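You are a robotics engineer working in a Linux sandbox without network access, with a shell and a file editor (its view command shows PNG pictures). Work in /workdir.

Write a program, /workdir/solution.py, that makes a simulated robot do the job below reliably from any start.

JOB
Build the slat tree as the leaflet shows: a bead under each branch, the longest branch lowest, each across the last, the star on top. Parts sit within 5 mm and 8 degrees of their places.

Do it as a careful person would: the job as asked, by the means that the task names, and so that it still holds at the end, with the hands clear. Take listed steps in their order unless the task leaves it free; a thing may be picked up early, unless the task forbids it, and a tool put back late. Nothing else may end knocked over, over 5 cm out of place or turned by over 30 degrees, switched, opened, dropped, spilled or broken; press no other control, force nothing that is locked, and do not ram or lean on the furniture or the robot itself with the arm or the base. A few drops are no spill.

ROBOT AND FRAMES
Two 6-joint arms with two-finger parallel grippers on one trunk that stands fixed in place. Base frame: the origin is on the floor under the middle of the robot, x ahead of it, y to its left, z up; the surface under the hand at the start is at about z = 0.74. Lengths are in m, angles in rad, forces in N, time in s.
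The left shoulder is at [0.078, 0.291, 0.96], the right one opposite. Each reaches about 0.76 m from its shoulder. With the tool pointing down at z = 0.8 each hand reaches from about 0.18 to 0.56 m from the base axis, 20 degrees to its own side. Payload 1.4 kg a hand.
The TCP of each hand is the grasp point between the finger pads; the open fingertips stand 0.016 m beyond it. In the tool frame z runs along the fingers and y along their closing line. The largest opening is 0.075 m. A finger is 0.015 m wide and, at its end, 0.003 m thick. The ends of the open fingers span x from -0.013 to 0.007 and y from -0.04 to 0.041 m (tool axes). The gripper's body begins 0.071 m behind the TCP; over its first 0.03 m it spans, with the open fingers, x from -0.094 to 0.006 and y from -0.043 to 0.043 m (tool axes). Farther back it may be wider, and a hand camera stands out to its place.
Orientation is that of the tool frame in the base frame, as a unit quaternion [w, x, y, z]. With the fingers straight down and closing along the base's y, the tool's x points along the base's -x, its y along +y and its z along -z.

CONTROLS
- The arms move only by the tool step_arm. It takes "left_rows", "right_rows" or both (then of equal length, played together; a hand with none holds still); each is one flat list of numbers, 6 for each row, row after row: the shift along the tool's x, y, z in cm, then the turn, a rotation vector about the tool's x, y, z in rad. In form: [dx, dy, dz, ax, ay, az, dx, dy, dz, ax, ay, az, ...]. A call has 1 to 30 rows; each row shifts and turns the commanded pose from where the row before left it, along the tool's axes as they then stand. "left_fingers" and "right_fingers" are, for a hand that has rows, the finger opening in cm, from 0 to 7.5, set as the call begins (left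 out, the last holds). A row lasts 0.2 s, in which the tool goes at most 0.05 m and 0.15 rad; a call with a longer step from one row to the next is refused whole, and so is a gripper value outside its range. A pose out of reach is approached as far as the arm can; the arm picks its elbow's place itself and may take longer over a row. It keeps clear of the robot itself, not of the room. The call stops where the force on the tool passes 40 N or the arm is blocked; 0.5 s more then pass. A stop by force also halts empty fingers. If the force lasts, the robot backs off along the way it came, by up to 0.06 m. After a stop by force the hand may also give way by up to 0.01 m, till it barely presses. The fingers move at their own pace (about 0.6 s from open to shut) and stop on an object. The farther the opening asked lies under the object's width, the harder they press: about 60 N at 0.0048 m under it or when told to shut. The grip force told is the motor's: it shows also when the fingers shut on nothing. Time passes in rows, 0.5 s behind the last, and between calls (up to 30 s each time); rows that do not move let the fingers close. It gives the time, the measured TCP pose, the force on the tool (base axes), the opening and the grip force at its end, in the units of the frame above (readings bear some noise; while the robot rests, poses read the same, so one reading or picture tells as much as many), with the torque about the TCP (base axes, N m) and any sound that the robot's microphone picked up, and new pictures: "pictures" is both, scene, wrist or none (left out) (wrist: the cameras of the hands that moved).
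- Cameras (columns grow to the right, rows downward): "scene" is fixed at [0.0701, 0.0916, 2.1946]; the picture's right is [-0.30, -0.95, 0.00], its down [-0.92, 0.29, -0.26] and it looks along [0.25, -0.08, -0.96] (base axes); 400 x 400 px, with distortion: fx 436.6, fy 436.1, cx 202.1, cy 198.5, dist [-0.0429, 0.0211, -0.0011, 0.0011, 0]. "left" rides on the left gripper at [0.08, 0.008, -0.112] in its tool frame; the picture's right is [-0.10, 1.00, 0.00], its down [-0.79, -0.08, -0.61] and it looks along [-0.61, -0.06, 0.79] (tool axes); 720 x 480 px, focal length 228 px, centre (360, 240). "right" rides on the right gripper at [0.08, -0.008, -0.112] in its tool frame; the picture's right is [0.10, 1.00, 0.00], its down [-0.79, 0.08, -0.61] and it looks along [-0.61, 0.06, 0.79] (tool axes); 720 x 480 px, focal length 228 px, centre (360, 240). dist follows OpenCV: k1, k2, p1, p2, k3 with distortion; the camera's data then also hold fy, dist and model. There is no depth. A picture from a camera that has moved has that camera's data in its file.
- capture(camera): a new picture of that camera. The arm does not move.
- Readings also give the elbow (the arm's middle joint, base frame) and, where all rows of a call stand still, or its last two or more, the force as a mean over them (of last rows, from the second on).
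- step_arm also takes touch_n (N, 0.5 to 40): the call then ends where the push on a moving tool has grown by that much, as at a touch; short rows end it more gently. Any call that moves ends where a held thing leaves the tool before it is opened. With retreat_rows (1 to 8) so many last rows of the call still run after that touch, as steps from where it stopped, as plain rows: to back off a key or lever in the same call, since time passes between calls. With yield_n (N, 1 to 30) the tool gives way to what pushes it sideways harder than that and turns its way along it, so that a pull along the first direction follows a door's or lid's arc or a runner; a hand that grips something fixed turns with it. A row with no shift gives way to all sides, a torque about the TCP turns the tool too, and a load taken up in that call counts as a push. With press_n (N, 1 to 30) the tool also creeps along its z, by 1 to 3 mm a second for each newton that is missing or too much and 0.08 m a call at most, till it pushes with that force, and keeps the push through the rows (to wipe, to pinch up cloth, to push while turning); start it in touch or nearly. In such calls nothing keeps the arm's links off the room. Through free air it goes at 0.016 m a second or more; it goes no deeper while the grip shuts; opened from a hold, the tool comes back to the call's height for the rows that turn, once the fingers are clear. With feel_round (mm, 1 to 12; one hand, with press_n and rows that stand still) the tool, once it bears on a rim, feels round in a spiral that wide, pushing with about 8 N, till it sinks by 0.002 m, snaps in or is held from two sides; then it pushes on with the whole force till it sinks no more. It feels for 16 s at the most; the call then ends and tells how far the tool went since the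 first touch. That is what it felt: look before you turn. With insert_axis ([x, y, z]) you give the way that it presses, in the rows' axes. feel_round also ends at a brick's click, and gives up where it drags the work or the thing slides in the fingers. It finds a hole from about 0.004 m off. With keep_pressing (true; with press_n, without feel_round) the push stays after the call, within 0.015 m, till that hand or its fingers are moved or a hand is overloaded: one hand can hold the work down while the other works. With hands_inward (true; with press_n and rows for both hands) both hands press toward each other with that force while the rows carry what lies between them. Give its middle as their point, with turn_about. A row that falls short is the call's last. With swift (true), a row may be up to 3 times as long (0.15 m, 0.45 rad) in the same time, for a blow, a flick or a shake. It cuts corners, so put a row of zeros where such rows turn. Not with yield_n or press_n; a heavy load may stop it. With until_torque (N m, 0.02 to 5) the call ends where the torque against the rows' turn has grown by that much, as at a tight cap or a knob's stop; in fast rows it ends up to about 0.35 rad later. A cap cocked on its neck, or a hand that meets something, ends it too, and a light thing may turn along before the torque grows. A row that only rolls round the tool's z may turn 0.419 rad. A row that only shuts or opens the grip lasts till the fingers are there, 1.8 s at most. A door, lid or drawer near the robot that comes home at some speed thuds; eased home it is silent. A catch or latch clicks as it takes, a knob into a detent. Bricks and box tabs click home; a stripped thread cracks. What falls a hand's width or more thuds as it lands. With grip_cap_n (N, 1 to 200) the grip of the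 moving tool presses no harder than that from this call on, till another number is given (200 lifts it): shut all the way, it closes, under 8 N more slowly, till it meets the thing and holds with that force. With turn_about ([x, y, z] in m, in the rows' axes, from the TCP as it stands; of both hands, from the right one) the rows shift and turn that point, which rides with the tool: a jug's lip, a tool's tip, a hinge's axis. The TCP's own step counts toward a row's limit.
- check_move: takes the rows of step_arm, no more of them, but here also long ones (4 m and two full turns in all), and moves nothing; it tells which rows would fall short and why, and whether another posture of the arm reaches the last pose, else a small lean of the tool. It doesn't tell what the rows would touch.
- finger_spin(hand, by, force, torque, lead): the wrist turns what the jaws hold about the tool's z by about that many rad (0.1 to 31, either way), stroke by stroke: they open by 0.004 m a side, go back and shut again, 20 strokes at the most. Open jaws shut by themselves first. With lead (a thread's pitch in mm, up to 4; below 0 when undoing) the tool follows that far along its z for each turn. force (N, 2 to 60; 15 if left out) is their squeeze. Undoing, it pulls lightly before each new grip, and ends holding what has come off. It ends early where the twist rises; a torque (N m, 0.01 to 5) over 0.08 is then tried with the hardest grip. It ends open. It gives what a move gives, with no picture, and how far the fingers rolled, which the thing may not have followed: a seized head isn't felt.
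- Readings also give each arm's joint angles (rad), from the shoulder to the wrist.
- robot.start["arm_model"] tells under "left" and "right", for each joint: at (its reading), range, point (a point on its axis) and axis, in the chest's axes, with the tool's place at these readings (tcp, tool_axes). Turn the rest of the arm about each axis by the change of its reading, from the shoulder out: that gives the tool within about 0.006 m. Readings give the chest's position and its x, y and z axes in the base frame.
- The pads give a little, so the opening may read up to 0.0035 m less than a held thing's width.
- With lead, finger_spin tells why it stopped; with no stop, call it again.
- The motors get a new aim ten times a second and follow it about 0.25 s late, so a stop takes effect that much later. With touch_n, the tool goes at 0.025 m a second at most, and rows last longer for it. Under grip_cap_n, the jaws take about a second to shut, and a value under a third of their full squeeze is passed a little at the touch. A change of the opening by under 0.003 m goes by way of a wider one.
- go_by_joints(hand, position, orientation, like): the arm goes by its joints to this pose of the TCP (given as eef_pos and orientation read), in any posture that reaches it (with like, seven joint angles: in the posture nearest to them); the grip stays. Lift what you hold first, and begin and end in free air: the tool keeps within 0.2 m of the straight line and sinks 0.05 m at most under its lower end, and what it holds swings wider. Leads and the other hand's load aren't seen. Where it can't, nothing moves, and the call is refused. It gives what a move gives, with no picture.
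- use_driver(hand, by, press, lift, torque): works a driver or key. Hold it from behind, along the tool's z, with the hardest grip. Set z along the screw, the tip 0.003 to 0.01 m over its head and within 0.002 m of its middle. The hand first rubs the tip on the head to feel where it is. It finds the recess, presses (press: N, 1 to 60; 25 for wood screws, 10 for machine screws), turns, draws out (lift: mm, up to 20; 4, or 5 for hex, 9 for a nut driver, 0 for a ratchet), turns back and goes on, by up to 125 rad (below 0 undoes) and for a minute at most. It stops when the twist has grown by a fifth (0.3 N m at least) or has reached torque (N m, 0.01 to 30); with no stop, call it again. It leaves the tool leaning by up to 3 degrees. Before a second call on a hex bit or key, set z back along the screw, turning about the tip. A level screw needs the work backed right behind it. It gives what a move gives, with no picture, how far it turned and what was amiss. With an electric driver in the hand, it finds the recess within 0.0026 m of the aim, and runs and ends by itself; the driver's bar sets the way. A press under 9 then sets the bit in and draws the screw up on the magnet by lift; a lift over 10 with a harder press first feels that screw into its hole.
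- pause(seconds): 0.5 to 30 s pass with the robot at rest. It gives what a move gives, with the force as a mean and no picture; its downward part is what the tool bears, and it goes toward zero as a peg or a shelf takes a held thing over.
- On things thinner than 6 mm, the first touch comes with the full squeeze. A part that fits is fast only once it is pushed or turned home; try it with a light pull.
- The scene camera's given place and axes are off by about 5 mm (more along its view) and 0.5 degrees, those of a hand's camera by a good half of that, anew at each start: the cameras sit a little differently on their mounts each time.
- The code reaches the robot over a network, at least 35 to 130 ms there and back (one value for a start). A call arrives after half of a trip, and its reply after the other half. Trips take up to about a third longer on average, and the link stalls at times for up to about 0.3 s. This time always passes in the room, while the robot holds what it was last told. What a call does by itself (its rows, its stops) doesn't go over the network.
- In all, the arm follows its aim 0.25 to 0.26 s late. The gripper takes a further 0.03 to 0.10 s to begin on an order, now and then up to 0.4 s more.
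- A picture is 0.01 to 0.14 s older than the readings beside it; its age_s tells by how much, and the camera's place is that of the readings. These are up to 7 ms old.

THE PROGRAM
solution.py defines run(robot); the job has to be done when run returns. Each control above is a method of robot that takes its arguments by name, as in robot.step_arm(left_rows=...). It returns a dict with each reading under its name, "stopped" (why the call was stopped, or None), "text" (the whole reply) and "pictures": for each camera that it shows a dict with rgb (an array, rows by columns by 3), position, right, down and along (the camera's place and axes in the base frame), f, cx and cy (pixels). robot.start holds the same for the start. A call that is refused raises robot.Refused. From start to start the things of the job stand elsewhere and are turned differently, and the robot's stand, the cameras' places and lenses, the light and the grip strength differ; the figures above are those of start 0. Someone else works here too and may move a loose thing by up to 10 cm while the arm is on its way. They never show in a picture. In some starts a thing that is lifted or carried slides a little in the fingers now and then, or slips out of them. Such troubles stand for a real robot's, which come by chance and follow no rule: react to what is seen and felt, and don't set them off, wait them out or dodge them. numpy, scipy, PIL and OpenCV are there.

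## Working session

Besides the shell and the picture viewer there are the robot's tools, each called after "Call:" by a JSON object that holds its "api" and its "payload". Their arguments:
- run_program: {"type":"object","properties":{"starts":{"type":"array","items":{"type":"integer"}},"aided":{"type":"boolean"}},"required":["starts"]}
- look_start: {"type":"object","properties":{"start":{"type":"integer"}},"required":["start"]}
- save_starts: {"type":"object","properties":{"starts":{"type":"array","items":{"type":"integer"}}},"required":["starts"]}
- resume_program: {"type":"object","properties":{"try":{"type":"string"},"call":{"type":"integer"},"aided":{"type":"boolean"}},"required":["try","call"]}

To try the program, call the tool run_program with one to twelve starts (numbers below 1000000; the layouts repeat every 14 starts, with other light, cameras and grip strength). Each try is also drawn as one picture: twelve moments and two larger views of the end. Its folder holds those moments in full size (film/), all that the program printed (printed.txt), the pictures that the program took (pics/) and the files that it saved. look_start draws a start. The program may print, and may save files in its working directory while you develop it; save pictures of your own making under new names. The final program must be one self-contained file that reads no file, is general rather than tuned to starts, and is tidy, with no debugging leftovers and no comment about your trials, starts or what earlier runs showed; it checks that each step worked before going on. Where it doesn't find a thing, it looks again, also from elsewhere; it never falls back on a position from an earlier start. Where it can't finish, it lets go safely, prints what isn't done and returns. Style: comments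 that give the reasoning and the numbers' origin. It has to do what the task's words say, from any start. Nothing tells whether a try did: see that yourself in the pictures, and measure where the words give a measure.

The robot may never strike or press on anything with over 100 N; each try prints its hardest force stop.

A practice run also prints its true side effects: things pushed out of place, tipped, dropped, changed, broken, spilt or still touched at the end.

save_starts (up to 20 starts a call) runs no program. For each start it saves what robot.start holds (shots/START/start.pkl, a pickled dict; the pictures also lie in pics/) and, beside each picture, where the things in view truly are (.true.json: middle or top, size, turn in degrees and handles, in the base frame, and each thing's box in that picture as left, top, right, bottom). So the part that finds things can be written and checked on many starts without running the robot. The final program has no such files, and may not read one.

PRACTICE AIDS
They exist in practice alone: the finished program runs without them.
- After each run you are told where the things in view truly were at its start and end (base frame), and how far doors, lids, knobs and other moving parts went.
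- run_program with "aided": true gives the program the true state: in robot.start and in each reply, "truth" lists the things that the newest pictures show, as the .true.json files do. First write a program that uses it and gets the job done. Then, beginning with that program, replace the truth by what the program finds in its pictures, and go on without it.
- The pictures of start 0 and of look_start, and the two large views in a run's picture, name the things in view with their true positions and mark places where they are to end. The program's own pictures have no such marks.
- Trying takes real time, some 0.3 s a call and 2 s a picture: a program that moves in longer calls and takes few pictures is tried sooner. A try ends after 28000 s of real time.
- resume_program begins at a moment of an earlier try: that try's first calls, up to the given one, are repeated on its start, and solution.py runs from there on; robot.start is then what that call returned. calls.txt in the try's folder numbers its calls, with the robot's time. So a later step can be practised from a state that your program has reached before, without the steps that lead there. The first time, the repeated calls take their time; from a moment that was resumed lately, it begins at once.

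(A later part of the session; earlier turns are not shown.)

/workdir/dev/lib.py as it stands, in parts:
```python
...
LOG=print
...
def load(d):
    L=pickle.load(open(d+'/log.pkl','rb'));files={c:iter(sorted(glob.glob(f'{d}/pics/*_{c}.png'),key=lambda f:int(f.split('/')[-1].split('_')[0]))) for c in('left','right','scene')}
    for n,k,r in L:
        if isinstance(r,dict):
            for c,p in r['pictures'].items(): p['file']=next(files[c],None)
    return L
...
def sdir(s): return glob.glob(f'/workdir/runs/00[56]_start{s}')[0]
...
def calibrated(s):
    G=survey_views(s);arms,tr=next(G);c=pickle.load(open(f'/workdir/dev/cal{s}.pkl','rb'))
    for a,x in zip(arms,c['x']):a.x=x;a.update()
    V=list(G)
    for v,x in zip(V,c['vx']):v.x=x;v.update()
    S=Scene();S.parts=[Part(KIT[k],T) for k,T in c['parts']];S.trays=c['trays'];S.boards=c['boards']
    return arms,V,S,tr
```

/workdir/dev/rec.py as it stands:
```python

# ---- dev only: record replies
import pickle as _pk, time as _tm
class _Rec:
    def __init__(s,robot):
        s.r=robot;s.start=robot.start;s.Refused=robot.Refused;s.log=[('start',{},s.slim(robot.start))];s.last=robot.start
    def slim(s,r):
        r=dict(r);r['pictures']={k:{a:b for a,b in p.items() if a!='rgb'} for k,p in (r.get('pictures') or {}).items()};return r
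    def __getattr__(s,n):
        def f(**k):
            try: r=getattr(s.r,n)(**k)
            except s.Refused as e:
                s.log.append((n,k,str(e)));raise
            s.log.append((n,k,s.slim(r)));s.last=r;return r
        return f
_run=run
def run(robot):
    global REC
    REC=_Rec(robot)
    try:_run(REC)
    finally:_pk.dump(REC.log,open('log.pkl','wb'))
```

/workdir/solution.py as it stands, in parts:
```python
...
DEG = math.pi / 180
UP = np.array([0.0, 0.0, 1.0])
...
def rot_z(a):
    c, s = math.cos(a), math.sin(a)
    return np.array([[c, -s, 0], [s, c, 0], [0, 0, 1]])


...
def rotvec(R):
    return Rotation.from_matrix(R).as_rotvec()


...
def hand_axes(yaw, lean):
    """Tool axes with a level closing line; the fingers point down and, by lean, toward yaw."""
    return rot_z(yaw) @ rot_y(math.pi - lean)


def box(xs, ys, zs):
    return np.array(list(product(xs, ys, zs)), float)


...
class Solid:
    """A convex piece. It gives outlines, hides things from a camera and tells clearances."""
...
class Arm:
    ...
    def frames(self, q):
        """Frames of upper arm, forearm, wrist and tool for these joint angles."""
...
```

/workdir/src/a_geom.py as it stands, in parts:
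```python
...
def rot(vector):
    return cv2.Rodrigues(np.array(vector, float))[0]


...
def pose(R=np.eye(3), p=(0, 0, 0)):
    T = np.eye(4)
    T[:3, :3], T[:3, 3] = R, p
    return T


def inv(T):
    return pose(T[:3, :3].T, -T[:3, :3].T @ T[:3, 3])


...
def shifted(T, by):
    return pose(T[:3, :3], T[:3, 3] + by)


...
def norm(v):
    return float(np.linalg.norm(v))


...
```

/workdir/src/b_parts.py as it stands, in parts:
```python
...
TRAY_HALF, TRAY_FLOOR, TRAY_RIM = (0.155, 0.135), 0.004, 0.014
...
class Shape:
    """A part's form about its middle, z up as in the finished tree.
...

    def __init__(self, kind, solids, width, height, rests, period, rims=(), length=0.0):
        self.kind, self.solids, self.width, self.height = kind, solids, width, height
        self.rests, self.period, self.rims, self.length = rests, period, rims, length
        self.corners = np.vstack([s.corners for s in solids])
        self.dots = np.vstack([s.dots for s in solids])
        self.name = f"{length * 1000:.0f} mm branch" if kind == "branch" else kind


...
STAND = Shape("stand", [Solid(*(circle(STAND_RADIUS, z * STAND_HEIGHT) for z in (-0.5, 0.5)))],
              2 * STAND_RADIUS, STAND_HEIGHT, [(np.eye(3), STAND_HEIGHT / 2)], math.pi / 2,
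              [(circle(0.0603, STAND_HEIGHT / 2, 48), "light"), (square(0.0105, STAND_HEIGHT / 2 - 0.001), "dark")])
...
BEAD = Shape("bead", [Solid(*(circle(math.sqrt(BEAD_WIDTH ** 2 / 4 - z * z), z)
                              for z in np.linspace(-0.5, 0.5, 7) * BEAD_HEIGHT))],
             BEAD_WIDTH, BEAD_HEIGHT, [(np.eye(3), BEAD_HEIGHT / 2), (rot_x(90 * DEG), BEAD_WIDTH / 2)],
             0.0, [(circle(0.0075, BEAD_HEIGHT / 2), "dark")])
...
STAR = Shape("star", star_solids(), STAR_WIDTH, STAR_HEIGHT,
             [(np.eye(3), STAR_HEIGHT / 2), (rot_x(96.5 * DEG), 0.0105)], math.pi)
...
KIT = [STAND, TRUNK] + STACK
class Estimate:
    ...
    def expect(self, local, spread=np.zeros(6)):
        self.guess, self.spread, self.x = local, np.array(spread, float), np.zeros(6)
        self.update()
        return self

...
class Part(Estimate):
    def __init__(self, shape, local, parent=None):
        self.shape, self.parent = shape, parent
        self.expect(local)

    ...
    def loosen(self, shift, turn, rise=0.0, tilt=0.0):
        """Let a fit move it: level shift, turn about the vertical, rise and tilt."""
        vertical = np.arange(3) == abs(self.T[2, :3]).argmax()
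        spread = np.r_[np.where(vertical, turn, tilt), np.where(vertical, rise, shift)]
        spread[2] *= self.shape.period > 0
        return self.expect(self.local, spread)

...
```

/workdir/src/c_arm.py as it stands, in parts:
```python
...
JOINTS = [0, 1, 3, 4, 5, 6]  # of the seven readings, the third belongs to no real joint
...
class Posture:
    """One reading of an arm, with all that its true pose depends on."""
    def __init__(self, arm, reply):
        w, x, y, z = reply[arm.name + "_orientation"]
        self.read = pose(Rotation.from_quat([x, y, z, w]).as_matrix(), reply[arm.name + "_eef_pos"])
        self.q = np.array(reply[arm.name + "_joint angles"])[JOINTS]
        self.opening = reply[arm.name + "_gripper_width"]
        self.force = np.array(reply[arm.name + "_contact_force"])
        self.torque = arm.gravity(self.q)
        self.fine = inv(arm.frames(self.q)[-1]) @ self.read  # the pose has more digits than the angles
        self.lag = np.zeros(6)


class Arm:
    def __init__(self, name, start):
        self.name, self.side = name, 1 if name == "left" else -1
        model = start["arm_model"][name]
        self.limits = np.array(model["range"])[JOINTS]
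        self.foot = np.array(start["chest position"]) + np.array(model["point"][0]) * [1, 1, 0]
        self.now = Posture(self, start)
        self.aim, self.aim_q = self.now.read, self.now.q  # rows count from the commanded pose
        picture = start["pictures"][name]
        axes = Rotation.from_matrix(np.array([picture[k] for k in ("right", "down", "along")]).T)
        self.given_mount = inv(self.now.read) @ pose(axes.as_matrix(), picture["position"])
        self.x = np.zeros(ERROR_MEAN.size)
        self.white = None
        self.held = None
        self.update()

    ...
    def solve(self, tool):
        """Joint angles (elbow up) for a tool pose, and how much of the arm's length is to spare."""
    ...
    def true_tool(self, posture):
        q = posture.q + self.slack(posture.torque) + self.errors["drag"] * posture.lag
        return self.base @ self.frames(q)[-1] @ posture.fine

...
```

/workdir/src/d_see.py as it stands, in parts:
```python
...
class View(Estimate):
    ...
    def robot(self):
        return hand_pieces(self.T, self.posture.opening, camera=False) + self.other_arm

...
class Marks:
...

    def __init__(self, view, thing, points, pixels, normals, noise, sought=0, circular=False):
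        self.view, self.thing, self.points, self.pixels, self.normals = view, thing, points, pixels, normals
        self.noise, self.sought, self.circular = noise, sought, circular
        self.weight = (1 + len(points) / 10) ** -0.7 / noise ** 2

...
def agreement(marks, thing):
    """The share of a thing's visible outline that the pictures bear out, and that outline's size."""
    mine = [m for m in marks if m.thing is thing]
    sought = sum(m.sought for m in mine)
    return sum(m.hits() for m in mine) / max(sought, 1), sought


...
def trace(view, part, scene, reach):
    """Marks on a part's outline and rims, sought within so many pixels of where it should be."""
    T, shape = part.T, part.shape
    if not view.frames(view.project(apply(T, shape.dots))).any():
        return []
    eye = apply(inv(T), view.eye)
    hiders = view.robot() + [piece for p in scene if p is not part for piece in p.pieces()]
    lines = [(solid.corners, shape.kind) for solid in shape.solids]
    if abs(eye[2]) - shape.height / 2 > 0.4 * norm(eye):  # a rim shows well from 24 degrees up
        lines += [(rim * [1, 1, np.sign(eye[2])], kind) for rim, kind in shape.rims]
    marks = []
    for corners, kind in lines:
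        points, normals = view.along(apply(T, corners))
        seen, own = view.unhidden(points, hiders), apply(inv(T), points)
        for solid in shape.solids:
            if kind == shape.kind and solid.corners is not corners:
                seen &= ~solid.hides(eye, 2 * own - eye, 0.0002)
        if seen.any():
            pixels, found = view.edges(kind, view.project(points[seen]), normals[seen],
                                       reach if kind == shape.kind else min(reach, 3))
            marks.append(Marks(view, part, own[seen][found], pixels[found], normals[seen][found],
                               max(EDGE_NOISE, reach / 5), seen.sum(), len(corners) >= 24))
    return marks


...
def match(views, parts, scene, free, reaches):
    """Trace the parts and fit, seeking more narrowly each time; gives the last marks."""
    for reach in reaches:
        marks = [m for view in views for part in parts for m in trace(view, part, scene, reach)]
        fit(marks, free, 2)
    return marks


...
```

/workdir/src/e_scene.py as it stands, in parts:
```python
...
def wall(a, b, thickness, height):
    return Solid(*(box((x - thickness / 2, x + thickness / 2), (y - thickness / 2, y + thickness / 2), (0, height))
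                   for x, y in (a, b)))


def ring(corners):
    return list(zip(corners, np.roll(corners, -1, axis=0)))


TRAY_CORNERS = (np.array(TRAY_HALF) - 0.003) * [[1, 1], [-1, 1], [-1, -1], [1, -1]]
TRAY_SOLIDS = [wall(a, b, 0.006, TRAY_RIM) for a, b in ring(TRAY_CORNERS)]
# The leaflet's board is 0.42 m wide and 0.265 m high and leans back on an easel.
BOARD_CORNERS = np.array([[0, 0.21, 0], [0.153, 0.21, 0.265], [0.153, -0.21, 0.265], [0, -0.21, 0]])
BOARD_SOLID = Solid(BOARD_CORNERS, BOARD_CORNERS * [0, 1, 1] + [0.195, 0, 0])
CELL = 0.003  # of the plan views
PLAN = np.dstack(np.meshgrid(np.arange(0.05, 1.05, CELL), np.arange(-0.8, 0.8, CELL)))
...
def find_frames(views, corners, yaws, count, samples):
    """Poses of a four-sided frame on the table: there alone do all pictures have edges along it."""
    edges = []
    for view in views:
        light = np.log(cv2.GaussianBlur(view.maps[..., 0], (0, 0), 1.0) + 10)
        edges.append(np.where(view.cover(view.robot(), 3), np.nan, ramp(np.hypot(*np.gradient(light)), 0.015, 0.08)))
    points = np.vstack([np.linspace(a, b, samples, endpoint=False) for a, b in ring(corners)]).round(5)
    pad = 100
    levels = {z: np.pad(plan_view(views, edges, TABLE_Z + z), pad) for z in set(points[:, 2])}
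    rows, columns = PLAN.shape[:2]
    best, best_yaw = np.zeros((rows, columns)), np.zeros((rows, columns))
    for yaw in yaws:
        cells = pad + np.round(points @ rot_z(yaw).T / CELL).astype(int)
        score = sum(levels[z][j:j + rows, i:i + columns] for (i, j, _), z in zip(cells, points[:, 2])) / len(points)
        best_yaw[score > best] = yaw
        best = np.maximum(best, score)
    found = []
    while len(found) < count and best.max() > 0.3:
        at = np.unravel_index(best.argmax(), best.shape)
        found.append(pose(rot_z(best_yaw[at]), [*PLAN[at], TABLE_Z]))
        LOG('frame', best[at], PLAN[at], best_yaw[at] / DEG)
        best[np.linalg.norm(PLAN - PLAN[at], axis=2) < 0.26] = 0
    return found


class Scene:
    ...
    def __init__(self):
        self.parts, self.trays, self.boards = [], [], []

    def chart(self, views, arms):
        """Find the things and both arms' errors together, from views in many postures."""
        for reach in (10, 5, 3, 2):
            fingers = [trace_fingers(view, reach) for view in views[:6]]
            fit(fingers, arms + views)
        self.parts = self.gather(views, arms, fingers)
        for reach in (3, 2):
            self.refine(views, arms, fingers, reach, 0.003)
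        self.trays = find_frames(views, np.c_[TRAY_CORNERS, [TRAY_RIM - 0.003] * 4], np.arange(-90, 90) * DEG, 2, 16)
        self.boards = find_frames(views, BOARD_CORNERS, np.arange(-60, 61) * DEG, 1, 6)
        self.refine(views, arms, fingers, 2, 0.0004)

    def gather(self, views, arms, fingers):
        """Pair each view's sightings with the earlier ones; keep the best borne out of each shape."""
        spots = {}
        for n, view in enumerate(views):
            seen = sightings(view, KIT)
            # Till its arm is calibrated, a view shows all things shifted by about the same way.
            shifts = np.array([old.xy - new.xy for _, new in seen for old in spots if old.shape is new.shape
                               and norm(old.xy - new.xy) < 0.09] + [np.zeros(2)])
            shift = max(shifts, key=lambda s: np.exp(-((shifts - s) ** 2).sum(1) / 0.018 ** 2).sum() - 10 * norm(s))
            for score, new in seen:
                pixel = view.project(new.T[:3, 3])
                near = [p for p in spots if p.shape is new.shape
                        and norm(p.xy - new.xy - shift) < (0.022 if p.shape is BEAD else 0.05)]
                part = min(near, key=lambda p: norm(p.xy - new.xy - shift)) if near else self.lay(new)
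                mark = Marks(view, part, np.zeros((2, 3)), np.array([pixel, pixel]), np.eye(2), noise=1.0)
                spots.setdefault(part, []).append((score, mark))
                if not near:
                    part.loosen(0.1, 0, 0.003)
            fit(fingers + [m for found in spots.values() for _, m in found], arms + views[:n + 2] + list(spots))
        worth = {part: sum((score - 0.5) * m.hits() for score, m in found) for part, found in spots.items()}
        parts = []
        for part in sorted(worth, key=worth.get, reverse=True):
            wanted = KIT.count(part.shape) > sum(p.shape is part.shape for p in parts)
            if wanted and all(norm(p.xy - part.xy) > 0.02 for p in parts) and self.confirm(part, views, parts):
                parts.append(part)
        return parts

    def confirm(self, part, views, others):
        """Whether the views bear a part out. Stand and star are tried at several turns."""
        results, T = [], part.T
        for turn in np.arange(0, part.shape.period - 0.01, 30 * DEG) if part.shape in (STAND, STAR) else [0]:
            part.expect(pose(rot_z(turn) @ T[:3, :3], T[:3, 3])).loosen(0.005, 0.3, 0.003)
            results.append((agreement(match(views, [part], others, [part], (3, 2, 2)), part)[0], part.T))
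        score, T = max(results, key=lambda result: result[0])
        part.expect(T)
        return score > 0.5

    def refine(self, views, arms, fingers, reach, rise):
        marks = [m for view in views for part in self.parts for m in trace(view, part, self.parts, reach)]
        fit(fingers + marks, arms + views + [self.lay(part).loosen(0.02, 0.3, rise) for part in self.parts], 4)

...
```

View /workdir/v1.png

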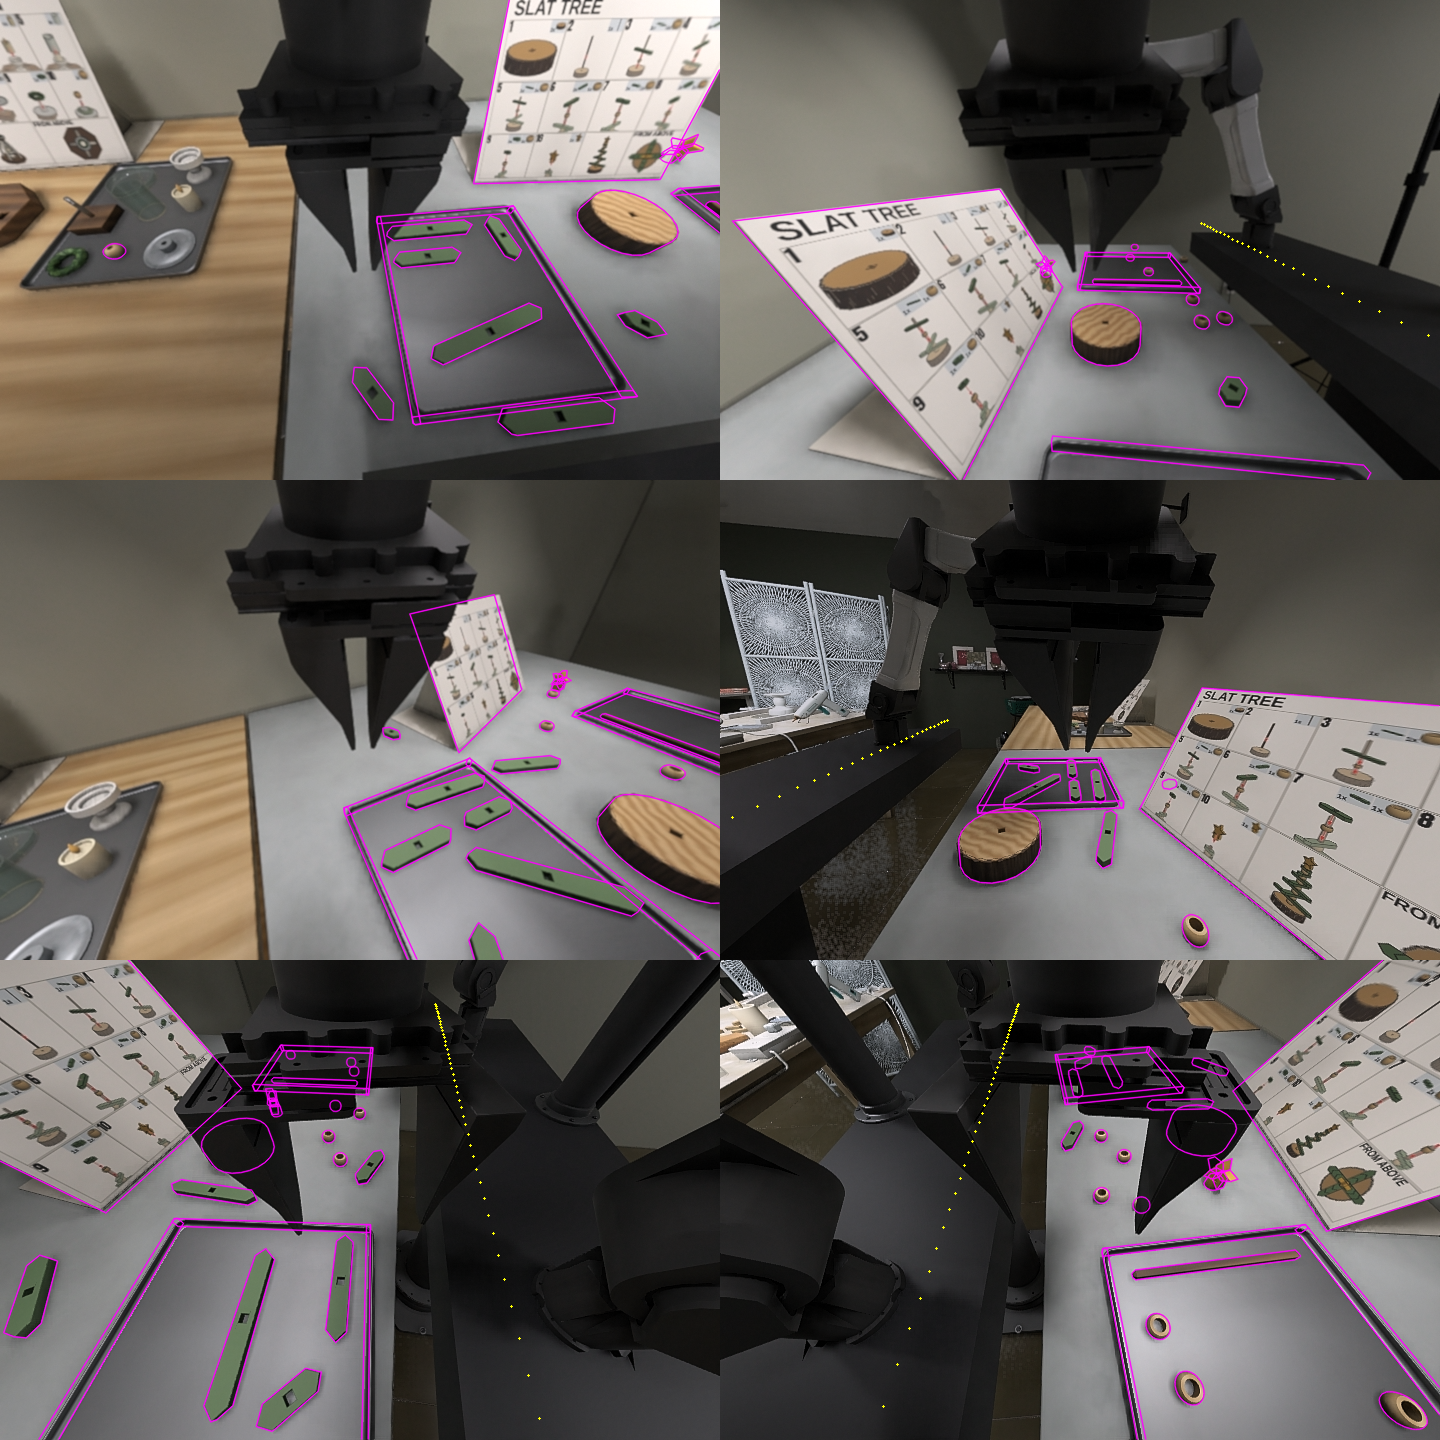

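```bash
cd /workdir/dev; cat > v7.py <<'E'
from lib import *
from scipy.optimize import least_squares
W={s:calibrated(s) for s in(2,7,0)}
def ray(s,i,u):
    v=W[s][1][i];C=inv(v.arm.base)@v.camera;C=shifted(v.camera,-v.arm.errors['foot'][3:]);return C[:3,3],C[:3,:3]@np.r_[(np.array([719,479])-u-v.centre)/v.f,1]
top=[ray(2,6,(363,472)),ray(2,6,(719,430)),ray(2,12,(470,233)),ray(2,12,(719,385)),ray(7,13,(240,250)),ray(0,22,(445,400)),ray(0,23,(275,400))]
bot=[ray(2,12,(473,262)),ray(2,12,(705,479)),ray(7,13,(240,275)),ray(7,13,(20,470)),ray(0,22,(432,400)),ray(0,23,(287,400))]
for R in(top,bot):
    f=lambda p:[np.cross(p-o[[0,2]],d[[0,2]])/norm(d[[0,2]]) for o,d in R];r=least_squares(f,[.1,.9]);print(r.x,r.fun,[round(float((o+d*(r.x[0]-o[0])/d[0])[1]),3) for o,d in R])
for s in W: print([a.errors['foot'] for a in W[s][0]], W[s][0][0].limits.T)
E
python3 v7.py 2>&1 | grep -v -i warn
```

```text
  f=lambda p:[np.cross(p-o[[0,2]],d[[0,2]])/norm(d[[0,2]]) for o,d in R];r=least_squares(f,[.1,.9]);print(r.x,r.fun,[round(float((o+d*(r.x[0]-o[0])/d[0])[1]),3) for o,d in R])
[0.164 0.86 ] [-0.003 -0.006  0.002 -0.008  0.004  0.002  0.008] [0.434, 0.197, -0.419, 0.115, 0.423, 0.348, -0.351]
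[0.157 0.778] [ 0.002 -0.003  0.002 -0.001 -0.002  0.002] [-0.391, 0.125, 0.427, -0.077, 0.346, -0.349]
[array([-0.003, -0.022,  0.   , -0.003,  0.001, -0.002]), array([ 0.   , -0.017,  0.   ,  0.003, -0.001, -0.002])] [[-2.583 -1.536  0.035 -1.536  0.035 -2.059]
 [ 3.019  2.059  3.054  1.536  3.107  2.059]]
[array([-0.001, -0.02 ,  0.   , -0.002,  0.   , -0.001]), array([-0.002, -0.021,  0.   ,  0.001, -0.001, -0.001])] [[-2.583 -1.536  0.035 -1.536  0.035 -2.059]
 [ 3.019  2.059  3.054  1.536  3.107  2.059]]
[array([-0.003, -0.02 ,  0.   , -0.002, -0.001, -0.002]), array([ 0.002, -0.022,  0.   ,  0.003,  0.002, -0.002])] [[-2.583 -1.536  0.035 -1.536  0.035 -2.059]
 [ 3.019  2.059  3.054  1.536  3.107  2.059]]
```

```bash
cd /workdir/dev
cat > k1.py <<'E'
from lib import *
for s in(0,5,9):
    L=load(sdir(s));st=L[0][2]
    for a in [Arm(n,st) for n in('left','right')]:
        out=[];q0=a.now.q
        for n,k,r in L[1:]:
            for row in np.reshape(k.get(a.name+'_rows',[]),(-1,6)): a.aim=a.aim@pose(rot(row[3:]),row[:3]/100)
            p=Posture(a,r);q=a.solve(a.aim)[0];out.append(np.r_[(q-p.q)*1e3,np.sign(q-q0)*np.minimum(9,abs(q-q0)*100)]);q0=p.q
        o=np.array(out)
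        if s==0 and a.side==1:print(o.round().astype(int))
        print(s,a.name,'half',np.array([(np.median(o[o[:,6+j]>3,j])-np.median(o[o[:,6+j]<-3,j]))/2 for j in range(6)]).round(1),'mid',np.array([(np.median(o[o[:,6+j]>3,j])+np.median(o[o[:,6+j]<-3,j]))/2 for j in range(6)]).round(1),'sd',np.array([(np.std(o[o[:,6+j]>3,j])+np.std(o[o[:,6+j]<-3,j]))/2 for j in range(6)]).round(1))
E
python3 k1.py
```

```text
[[  2   3   3  -5  -3  -9  -3   3   7  -9   0  -2]
 [  4  -3   6 -12   7  -5  -9   2  -7  -9   3  -9]
 [ -2  -2   4   0  -6  -9  -9  -7   9   6  -1  -9]
 [  3   6 -12   9  -6  -4   4   9  -9   1  -9  -9]
 [  3  -3   5  -2   5  -5   9   9  -4   9   9  -9]
 [  7  -9   6 -17  -5  14   9  -9   9  -9  -9   9]
 [  3  -8   2  -9   9  10   9  -7   9  -9   9   9]
 [  2   2   0 -10  -4  -5  -2   3   9  -9  -9  -9]
 [  5   3  -2  11   3  11  -9   9  -9   9   9   9]
 [  3  -5  -8  16   3   9  -9  -9   9   9   9   9]
 [  6   3  -2   6  -5  -2   9  -9   9   9  -9  -9]]
0 left half [0.4 3.7 0.2 7.8 4.6 7.5] mid [ 3.1 -1.2  1.4 -2.1 -0.6  2.8] sd [2.1 3.6 5.7 5.3 1.7 2. ]
0 right half [-0.1  2.2 -2.1  9.4  9.6 11.5] mid [ 0.  -2.1  0.  -0.7  0.4 -1. ] sd [3.3 2.6 6.8 5.8 2.3 3.6]
5 left half [ 0.4  3.3 -0.5  7.2  8.   8.4] mid [ 1.7 -0.7 -0.4  0.8 -1.3  2.3] sd [3.1 2.9 4.4 6.8 1.4 3.3]
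5 right half [ 1.7  4.2  1.9 11.1  7.2  6.8] mid [ 4.6  2.5 -2.1 -1.2 -0.2  2.6] sd [3.3 2.9 5.5 3.7 1.7 3.4]
9 left half [ 2.9  4.2  3.   9.8  9.9 10.2] mid [ 0.1  0.5 -2.3 -0.4  0.3  0.5] sd [2.1 2.3 2.9 2.7 1.9 3.8]
9 right half [ 1.9  2.9  2.5  7.1  8.3 11. ] mid [ 1.2 -0.2 -1.  -2.4 -0.4  4.2] sd [2.5 4.  7.4 5.4 1.2 3.4]
```

```bash
cd /workdir; cat > dev/e4.py <<'E'
def run(robot):
    arms=[Arm(n,robot.start) for n in('left','right')];rng=np.random.default_rng(1)
    def play(paths,**k):
        for a,path in zip(arms,paths):
            rows=[]
            for q in path:
                T=a.frames(q)[-1];D=inv(a.aim)@T;a.aim=T;rows+=[*(D[:3,3]*100),*rotvec(D[:3,:3])]
            a.aim_q=q;k[a.name+'_rows']=[float(v) for v in rows]
        r=robot.step_arm(**k)
        for a in arms:a.now=Posture(a,r)
        return r
    def ease(a,q,n): return [a.aim_q+(q-a.aim_q)*(1-math.cos(math.pi*i/n))/2 for i in range(1,n+1)]
    out=[]
    for i in range(10):
        Q=[a.solve(pose(hand_axes(rng.uniform(-.5,.5),rng.uniform(.4,.8)),[rng.uniform(.4,.55),a.side*rng.uniform(.3,.45),rng.uniform(.83,.98)]))[0] for a in arms]
        q0=[a.now.q for a in arms]
        play([ease(a,q,20) for a,q in zip(arms,Q)]);rec=[q0,Q,[a.solve(a.now.read)[0] for a in arms]]
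        play([[a.aim_q]*3 for a in arms]);rec.append([a.solve(a.now.read)[0] for a in arms])
        for k in range(3):
            play([[a.aim_q+q-a.solve(a.now.read)[0]]*2 for a,q in zip(arms,Q)]);rec.append([a.solve(a.now.read)[0] for a in arms])
        out.append(rec)
    _pk.dump(np.array(out),open('k.pkl','wb'))
    Q=[a.solve(pose(hand_axes(0,.3),[.55,a.side*.3,.80]))[0] for a in arms];play([ease(a,q,20) for a,q in zip(arms,Q)])
    a=arms[0];P=lambda t,r:print(t,r['stopped'],(a.now.read[:3,3]*1e3).round(1),(a.aim[:3,3]*1e3).round(1),a.now.force,(rotvec(a.aim[:3,:3].T@a.now.read[:3,:3])/DEG).round(1))
    def up(d,n=1,**k):
        r=play([[a.solve(shifted(a.aim,UP*d*(i+1)/n))[0] for i in range(n)]],**k);P(d,r);return r
    up(-.02,2)
    for i in range(20):
        if up(-.003)['stopped']:break
    up(0);up(.05,5);up(-.01,2)
    T=a.aim;x,y,z,w=Rotation.from_matrix(T[:3,:3]).as_quat()
    r=robot.go_by_joints(hand='left',position=list(T[:3,3]),orientation=[w,x,y,z],like=list(np.insert(a.now.q,2,0)));a.now=Posture(a,r);P('gbj',r)
    up(.02,3);up(-.02,3)
E
cat > build.sh <<'E'
#!/bin/bash
# build.sh [dev files...]: src + dev extras -> solution.py
cd /workdir; cat src/*.py "$@" > solution.py; python3 -m py_compile solution.py
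E
chmod +x build.sh; ./build.sh dev/e4.py dev/rec.py
```

```text
(no output)
```

Call:
{"api": "run_program", "payload": {"starts": [0], "aided": true}}

```text
start 0: the program ran to its end; ended at 114 s after 77 calls; force stops 1, the hardest at 42 N; side effects: none; picture: runs/007_start0/film.png
truly, at the start (base frame, m): log slice stand middle [0.518, 0.029, 0.758], turned -176.0 degrees; square tree trunk middle [0.435, -0.256, 0.749], turned -87.0 degrees; tree bead middle [0.292, -0.122, 0.748], turned 94.0 degrees; tree branch middle [0.377, 0.33, 0.75], turned -86.0 degrees; tree bead middle [0.311, 0.038, 0.748], turned 173.0 degrees; tree branch middle [0.519, 0.144, 0.746], turned 177.0 degrees; tree bead middle [0.333, -0.324, 0.752], turned -24.0 degrees; tree branch middle [0.269, 0.272, 0.75], turned -86.0 degrees; tree bead middle [0.348, -0.029, 0.748], turned -113.0 degrees; tree branch middle [0.671, 0.334, 0.746], turned -55.0 degrees; tree bead middle [0.355, -0.147, 0.748], turned -111.0 degrees; tree branch middle [0.251, 0.049, 0.746], turned -113.0 degrees; tree bead middle [0.35, -0.382, 0.752], turned 177.0 degrees; tree branch middle [0.301, 0.394, 0.75], turned 43.0 degrees; tree bead middle [0.55, -0.412, 0.752], turned -91.0 degrees; tree branch middle [0.329, 0.487, 0.746], turned -63.0 degrees
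truly, at the end (base frame, m): log slice stand middle [0.518, 0.029, 0.758], turned -176.0 degrees; square tree trunk middle [0.435, -0.256, 0.749], turned -87.0 degrees; tree bead middle [0.292, -0.122, 0.748], turned 94.0 degrees; tree branch middle [0.377, 0.33, 0.75], turned -86.0 degrees; tree bead middle [0.311, 0.038, 0.748], turned 173.0 degrees; tree branch middle [0.519, 0.144, 0.746], turned 177.0 degrees; tree bead middle [0.333, -0.324, 0.752], turned -24.0 degrees; tree branch middle [0.269, 0.272, 0.75], turned -86.0 degrees; tree bead middle [0.348, -0.029, 0.748], turned -113.0 degrees; tree branch middle [0.671, 0.334, 0.746], turned -55.0 degrees; tree bead middle [0.355, -0.147, 0.748], turned -111.0 degrees; tree branch middle [0.251, 0.049, 0.746], turned -113.0 degrees; tree bead middle [0.35, -0.382, 0.752], turned 177.0 degrees; tree branch middle [0.301, 0.394, 0.75], turned 43.0 degrees; tree bead middle [0.55, -0.412, 0.752], turned -91.0 degrees; tree branch middle [0.329, 0.487, 0.746], turned -63.0 degrees
-0.02 None [546.5 298.6 782.5] [550. 300. 780.] [-0.8 -0.2  3.4] [-0.4  0.5 -0.3]
-0.003 None [547.8 299.3 778.8] [550. 300. 777.] [-8.4  0.3  2.3] [-0.4  0.4 -0.4]
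-0.003 None [548.1 299.8 776.5] [550. 300. 774.] [-0.2 -0.4  2.6] [-0.4  0.2 -0.4]
-0.003 None [548.6 299.5 773.5] [550. 300. 771.] [-1.3  0.5  3.1] [-0.4  0.2 -0.4]
-0.003 None [549.3 299.6 770.1] [550. 300. 768.] [-0.3 -0.6  3.1] [-0.4  0.2 -0.4]
-0.003 None [548.8 299.7 767.1] [550. 300. 765.] [-1.5 -0.9  3.6] [-0.4  0.2 -0.4]
-0.003 None [549.  299.7 763.7] [550. 300. 762.] [-2.5  0.3  3.9] [-0.4  0.2 -0.4]
-0.003 None [549.5 299.6 760.6] [550. 300. 759.] [-0.4 -0.2  2.2] [-0.4  0.2 -0.4]
-0.003 None [548.2 299.9 758. ] [550. 300. 756.] [ 1.  -1.   4.6] [-0.4  0.2 -0.4]
-0.003 None [547.9 299.4 757.1] [550. 300. 753.] [-1.9  0.2  6.8] [-0.2  0.3 -0.4]
-0.003 None [547.8 298.9 756.2] [550. 300. 750.] [-4.7  0.1 11.1] [ 0.1  0.3 -0.4]
-0.003 None [547.5 298.5 755.5] [550. 300. 747.] [-3.3  0.1 15.5] [ 0.1  0.4 -0.2]
-0.003 None [547.3 299.1 754.8] [550. 300. 744.] [-7.2  1.1 20.3] [ 0.1  0.4 -0.4]
-0.003 None [547.1 298.8 754.1] [550. 300. 741.] [-3.2  0.2 25.5] [ 0.1  0.5 -0.4]
-0.003 None [547.2 299.2 753.5] [550. 300. 738.] [-8.   0.4 27.6] [ 0.1  0.8 -0.4]
-0.003 None [546.2 299.  751.7] [550. 300. 735.] [-4.5  0.7 29.7] [ 0.1  0.9 -0.4]
-0.003 None [545.  299.  748.6] [550. 300. 732.] [-4.9  0.7 31. ] [ 0.1  1.2 -0.4]
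-0.003 None [543.6 297.9 747.1] [550. 300. 729.] [-5.2  1.  33.7] [ 0.1  1.4 -0.2]
-0.003 None [542.6 298.6 745.8] [550. 300. 726.] [-9.5  0.7 38. ] [ 0.1  1.7 -0.2]
-0.003 stopped in row 1 (left hand): the force on the tool passed its limit at 42 N (the readings are from after the stop); the commanded pose is now the measured one [547.3 298.5 755.2] [550. 300. 723.] [-2.8  0.  14.3] [ 0.2  0.8 -0.4]
0 None [547.3 298.5 755.4] [550. 300. 723.] [-2.5  0.8 16.4] [ 0.2  0.8 -0.4]
0.05 None [545.3 298.  791.8] [550. 300. 773.] [ 0.8 -0.3 -3.3] [ 0.2  1.6 -0.4]
-0.01 None [543.1 298.4 788.3] [550. 300. 763.] [0.9 0.3 2.2] [ 0.2  2.  -0.4]
gbj None [546.5 298.8 765.1] [550. 300. 763.] [-1.3 -0.7  2.3] [ 0.1  1.1 -0.2]
0.02 None [550.4 299.3 778.5] [550. 300. 783.] [ 0.6  0.1 -4.5] [ 0.1  0.1 -0.2]
-0.02 None [548.1 299.2 766.3] [550. 300. 763.] [ 1.2 -0.6  2.1] [ 0.1  0.5 -0.2]
```

```bash
cd /workdir/dev; cat > k2.py <<'E'
from lib import *
K=pickle.load(open('../runs/007_start0/k.pkl','rb'));L=load('../runs/007_start0');arms=[Arm(n,L[0][2]) for n in('left','right')]
for i in range(10):
    q0,Q,*R=K[i,:,0];print(np.sign(Q-q0).astype(int),*[((Q-r)*1e3).round().astype(int) for r in R])
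for h,a in enumerate(arms):
    E=np.array([[norm(a.frames(r)[-1][:3,3]-a.frames(K[i,1,h])[-1][:3,3])*1e3 for r in K[i,2:,h]] for i in range(10)]);print(E.mean(0),E.max(0))
    print(np.mean(np.sign(K[:,1,h]-K[:,0,h])*(K[:,1,h]-K[:,2,h]),0)*1e3)
print([e[2]['text'] for e in L if e[0]=='go_by_joints'][0][-300:])
E
python3 k2.py
```

```text
[-1 -1  1 -1 -1 -1] [ -2  -1   6 -23  -7  -8] [  1  -2   7 -22  -2  -4] [-2  1 -9 12 -6 -6] [ 3  0 -3 11  3  5] [-1  1  0 13  1  3]
[ 1  1 -1  1  1  1] [ 3  9 -8 10 10 13] [ 2  5 -4 11 10 12] [-2  2  1  0 -7 -3] [ 1  0 -1  3 -4 -3] [-3  0 -1  4 -3 -3]
[-1  1 -1  1 -1 -1] [ -2   7  -8  12  -8 -11] [ -1   7  -8  12  -8 -11] [ -1  -6  13 -12   1   3] [  0  -5   2 -13   3   4] [ 1 -3 -2 -4  0  3]
[ 1  1  1 -1 -1 -1] [  0   5   0  -9 -10  -8] [  0   3   2 -11 -11  -8] [0 0 1 0 3 3] [0 0 0 1 3 3] [-1  0  0  1  2  3]
[ 1 -1  1 -1  1  1] [  3  -4   4 -17  10  10] [  4  -5   5 -18  11  10] [ 1  0 -1  0  4  1] [-3  3 -5  6 -6 -5] [-3  3 -4  4 -6 -5]
[-1  1  1 -1 -1 -1] [  1   3   7 -20  -5  -8] [  1   3   5 -17  -5  -8] [-5  3 -3  0 -6 -1] [ 2 -4 -3  3  4  0] [ 1 -3  1  5  1 -1]
[ 1  1 -1  1 -1 -1] [ 1  7 -7 10 -7 -8] [ 1  6 -5  7 -8 -5] [ 1 -4  6 -4  0 -2] [ 1 -5  9 -7 -1 -2] [-3 -1 -5 -4 -1  1]
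[ 1 -1  1 -1 -1 -1] [  1  -5  -1  -8 -10  -4] [  2  -6   2 -10  -7  -2] [ 0  0  2 -5 -1  0] [-1  1  0  2  0 -2] [ 1  3 -6  5  3 -1]
[ 1 -1 -1  1  1  1] [ 2 -5 -6  9  5 12] [ 0 -5 -4  7  4 11] [2 0 5 0 4 2] [ 1  2 -7 -3  4  1] [-1  0  3 -5 -5 -9]
[ 1 -1  1 -1  1  1] [-2  0 -7 -7  5  4] [-2  0 -6 -7  5  4] [ 1  0  1 -4  4  2] [ 1  2 -1  5  2  0] [-1  1  0  6 -3 -1]
[2.925 2.786 0.903 1.441 1.563] [4.7   4.505 1.948 3.456 3.489]
[ 1.098  4.469  3.784 12.464  7.774  8.535]
[2.464 2.24  0.983 1.081 2.344] [4.062 3.782 1.513 2.59  6.95 ]
[ 1.826  3.335  4.24  13.032  8.962 11.569]
0.01]
right_gripper_width: 0.0751
right_grip_force: 0.0
right_joint angles: [0.002, 0.878, 0.0, 1.274, 0.693, 1.566, -0.009]
right_elbow: [0.2847, -0.3017, 1.1306]
chest position: [0.0001, 0.0, 0.96]
chest axes: [[1.0, 0.0, 0.0], [0.0, 1.0, 0.0], [0.0, 0.0, 1.0]]
stops so far: 1, the hardest at 42 N
```

```bash
cd /workdir
python3 - <<'E'
s=open('src/d_see.py').read()
s=s.replace('''    if abs(eye[2]) - shape.height / 2 > 0.4 * norm(eye):  # a rim shows well from 24 degrees up
        lines += [(rim * [1, 1, np.sign(eye[2])], kind) for rim, kind in shape.rims]
''','''    flattened = view.f * (abs(eye[2]) - shape.height / 2) / (eye @ eye)  # px for 1 m on its top face
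    lines += [(rim * [1, 1, np.sign(eye[2])], kind) for rim, kind in shape.rims if np.ptp(rim[:, 0]) * flattened > 3.5]
''')
s=s.replace('''    def __init__(self, view, thing, points, pixels, normals, noise, sought=0, circular=False):''','''    def __init__(self, view, thing, points, pixels, normals, noise, sought=0, circular=False, kind=None):''')
s=s.replace('self.noise, self.sought, self.circular = noise, sought, circular','self.noise, self.sought, self.circular, self.kind = noise, sought, circular, kind')
s=s.replace('len(corners) >= 24))','len(corners) >= 24, kind))')
open('src/d_see.py','w').write(s)

s=open('src/b_parts.py').read()
s=s.replace('kind, solids, width, height, rests, period, rims=()','kind, solids, width=0.0, height=0.0, rests=(), period=0.0, rims=()')
open('src/b_parts.py','w').write(s)

s=open('src/e_scene.py').read()
s=s.replace('TRAY_SOLIDS = [wall(a, b, 0.006, TRAY_RIM) for a, b in ring(TRAY_CORNERS)]','TRAY = Shape("tray", [wall(a, b, 0.008, TRAY_RIM) for a, b in ring(TRAY_CORNERS)])')
s=s.replace('BOARD_SOLID = Solid(BOARD_CORNERS, BOARD_CORNERS * [0, 1, 1] + [0.195, 0, 0])','''BOARD = Shape("leaflet", [Solid(BOARD_CORNERS, BOARD_CORNERS * [0, 1, 0] + [0.193, 0, 0])])
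# The robot's own chest: the shelf that bears both arms, and the scene camera's mast on it.
CHEST = Shape("chest", [Solid(box((-0.1, 0.165), (-0.43, 0.43), (0.778, 0.86))),
                        Solid(box((-0.1, 0.06), (-0.07, 0.07), (0.86, 1.5)))])''')
s=s.replace("        LOG('frame', best[at], PLAN[at], best_yaw[at] / DEG)\n","")
s=s.replace('''        self.parts, self.trays, self.boards = [], [], []
''','''        self.parts, self.trays, self.fixtures = [], [], [Part(CHEST, np.eye(4))]

    @property
    def things(self):
        return self.parts + self.fixtures

    def all(self, shape):
        return [part for part in self.parts if part.shape is shape]

    def missing(self):
        return [shape for shape in dict.fromkeys(KIT) if len(self.all(shape)) < KIT.count(shape)]
''')
s=s.replace('        self.parts = self.gather(views, arms, fingers)','        self.gather(views, arms, fingers)')
s=s.replace('''        self.boards = find_frames(views, BOARD_CORNERS, np.arange(-60, 61) * DEG, 1, 6)
''','''        boards = find_frames(views, BOARD_CORNERS, np.arange(-60, 61) * DEG, 1, 6)
        self.fixtures += [Part(TRAY, T) for T in self.trays] + [Part(BOARD, T) for T in boards]
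''')
i=s.index('        parts = []\n        for part in sorted(worth');j=s.index('    def refine')
s=s[:i]+'''        for part in sorted(worth, key=worth.get, reverse=True):
            self.admit(part, views)

    def admit(self, part, views):
        """Add a part if the kit lacks it and the views bear it out. Stand and star are tried at several turns."""
        if part.shape not in self.missing() or any(norm(p.T[:3, 3] - part.T[:3, 3]) < 0.02 for p in self.parts):
            return
        results, T = [], part.T
        for turn in np.arange(0, part.shape.period - 0.01, 30 * DEG) if part.shape in (STAND, STAR) else [0]:
            part.expect(pose(rot_z(turn) @ T[:3, :3], T[:3, 3])).loosen(0.005, 0.3, 0.003)
            marks = match(views, [part], self.things, [part], (3, 2, 2))
            results.append((agreement(marks, part)[0], agreement([m for m in marks if m.kind == "dark"], part)[0], part.T))
        score, hole, T = max(results, key=lambda result: result[0])
        if score > 0.5 and (hole > 0.5 or part.shape is not BEAD):  # a ball is no bead
            self.parts.append(part.expect(T))

'''+s[j:]
s=s.replace('trace(view, part, self.parts, reach)','trace(view, part, self.things, reach)')
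open('src/e_scene.py','w').write(s)

s=open('src/c_arm.py').read()
s=s.replace('''        self.aim, self.aim_q = self.now.read, self.now.q  # rows count from the commanded pose
''','''        self.aim, self.aim_known = self.now.read, True  # rows count from the commanded pose
        self.heading = np.zeros(6)  # from -1 to 1, the way that each joint last went
''')
s=s.replace('''        self.q = np.array(reply[arm.name + "_joint angles"])[JOINTS]
''','''        self.q = arm.solve(self.read)[0]  # the pose is told more finely than the angles
''').replace('''        self.fine = inv(arm.frames(self.q)[-1]) @ self.read  # the pose has more digits than the angles
''','').replace(' @ posture.fine','')
open('src/c_arm.py','w').write(s)
E
cat > dev/k3.py <<'E'
from lib import *
D=[]
for s in range(14):
    L=load(sdir(s))
    for a in [Arm(n,L[0][2]) for n in('left','right')]:
        D+=[Posture(a,r).q-np.array(r[a.name+'_joint angles'])[JOINTS] for n,k,r in L]
print(np.abs(D).max(0)*1e3,np.mean(D,0)*1e3,np.std(D,0)*1e3)
E
cd dev; python3 k3.py
```

```text
[3.106 3.947 5.977 4.047 2.87  4.22 ] [-0.03   0.103 -0.111  0.032 -0.161 -0.093] [0.916 1.19  1.679 1.375 1.073 1.15 ]
```

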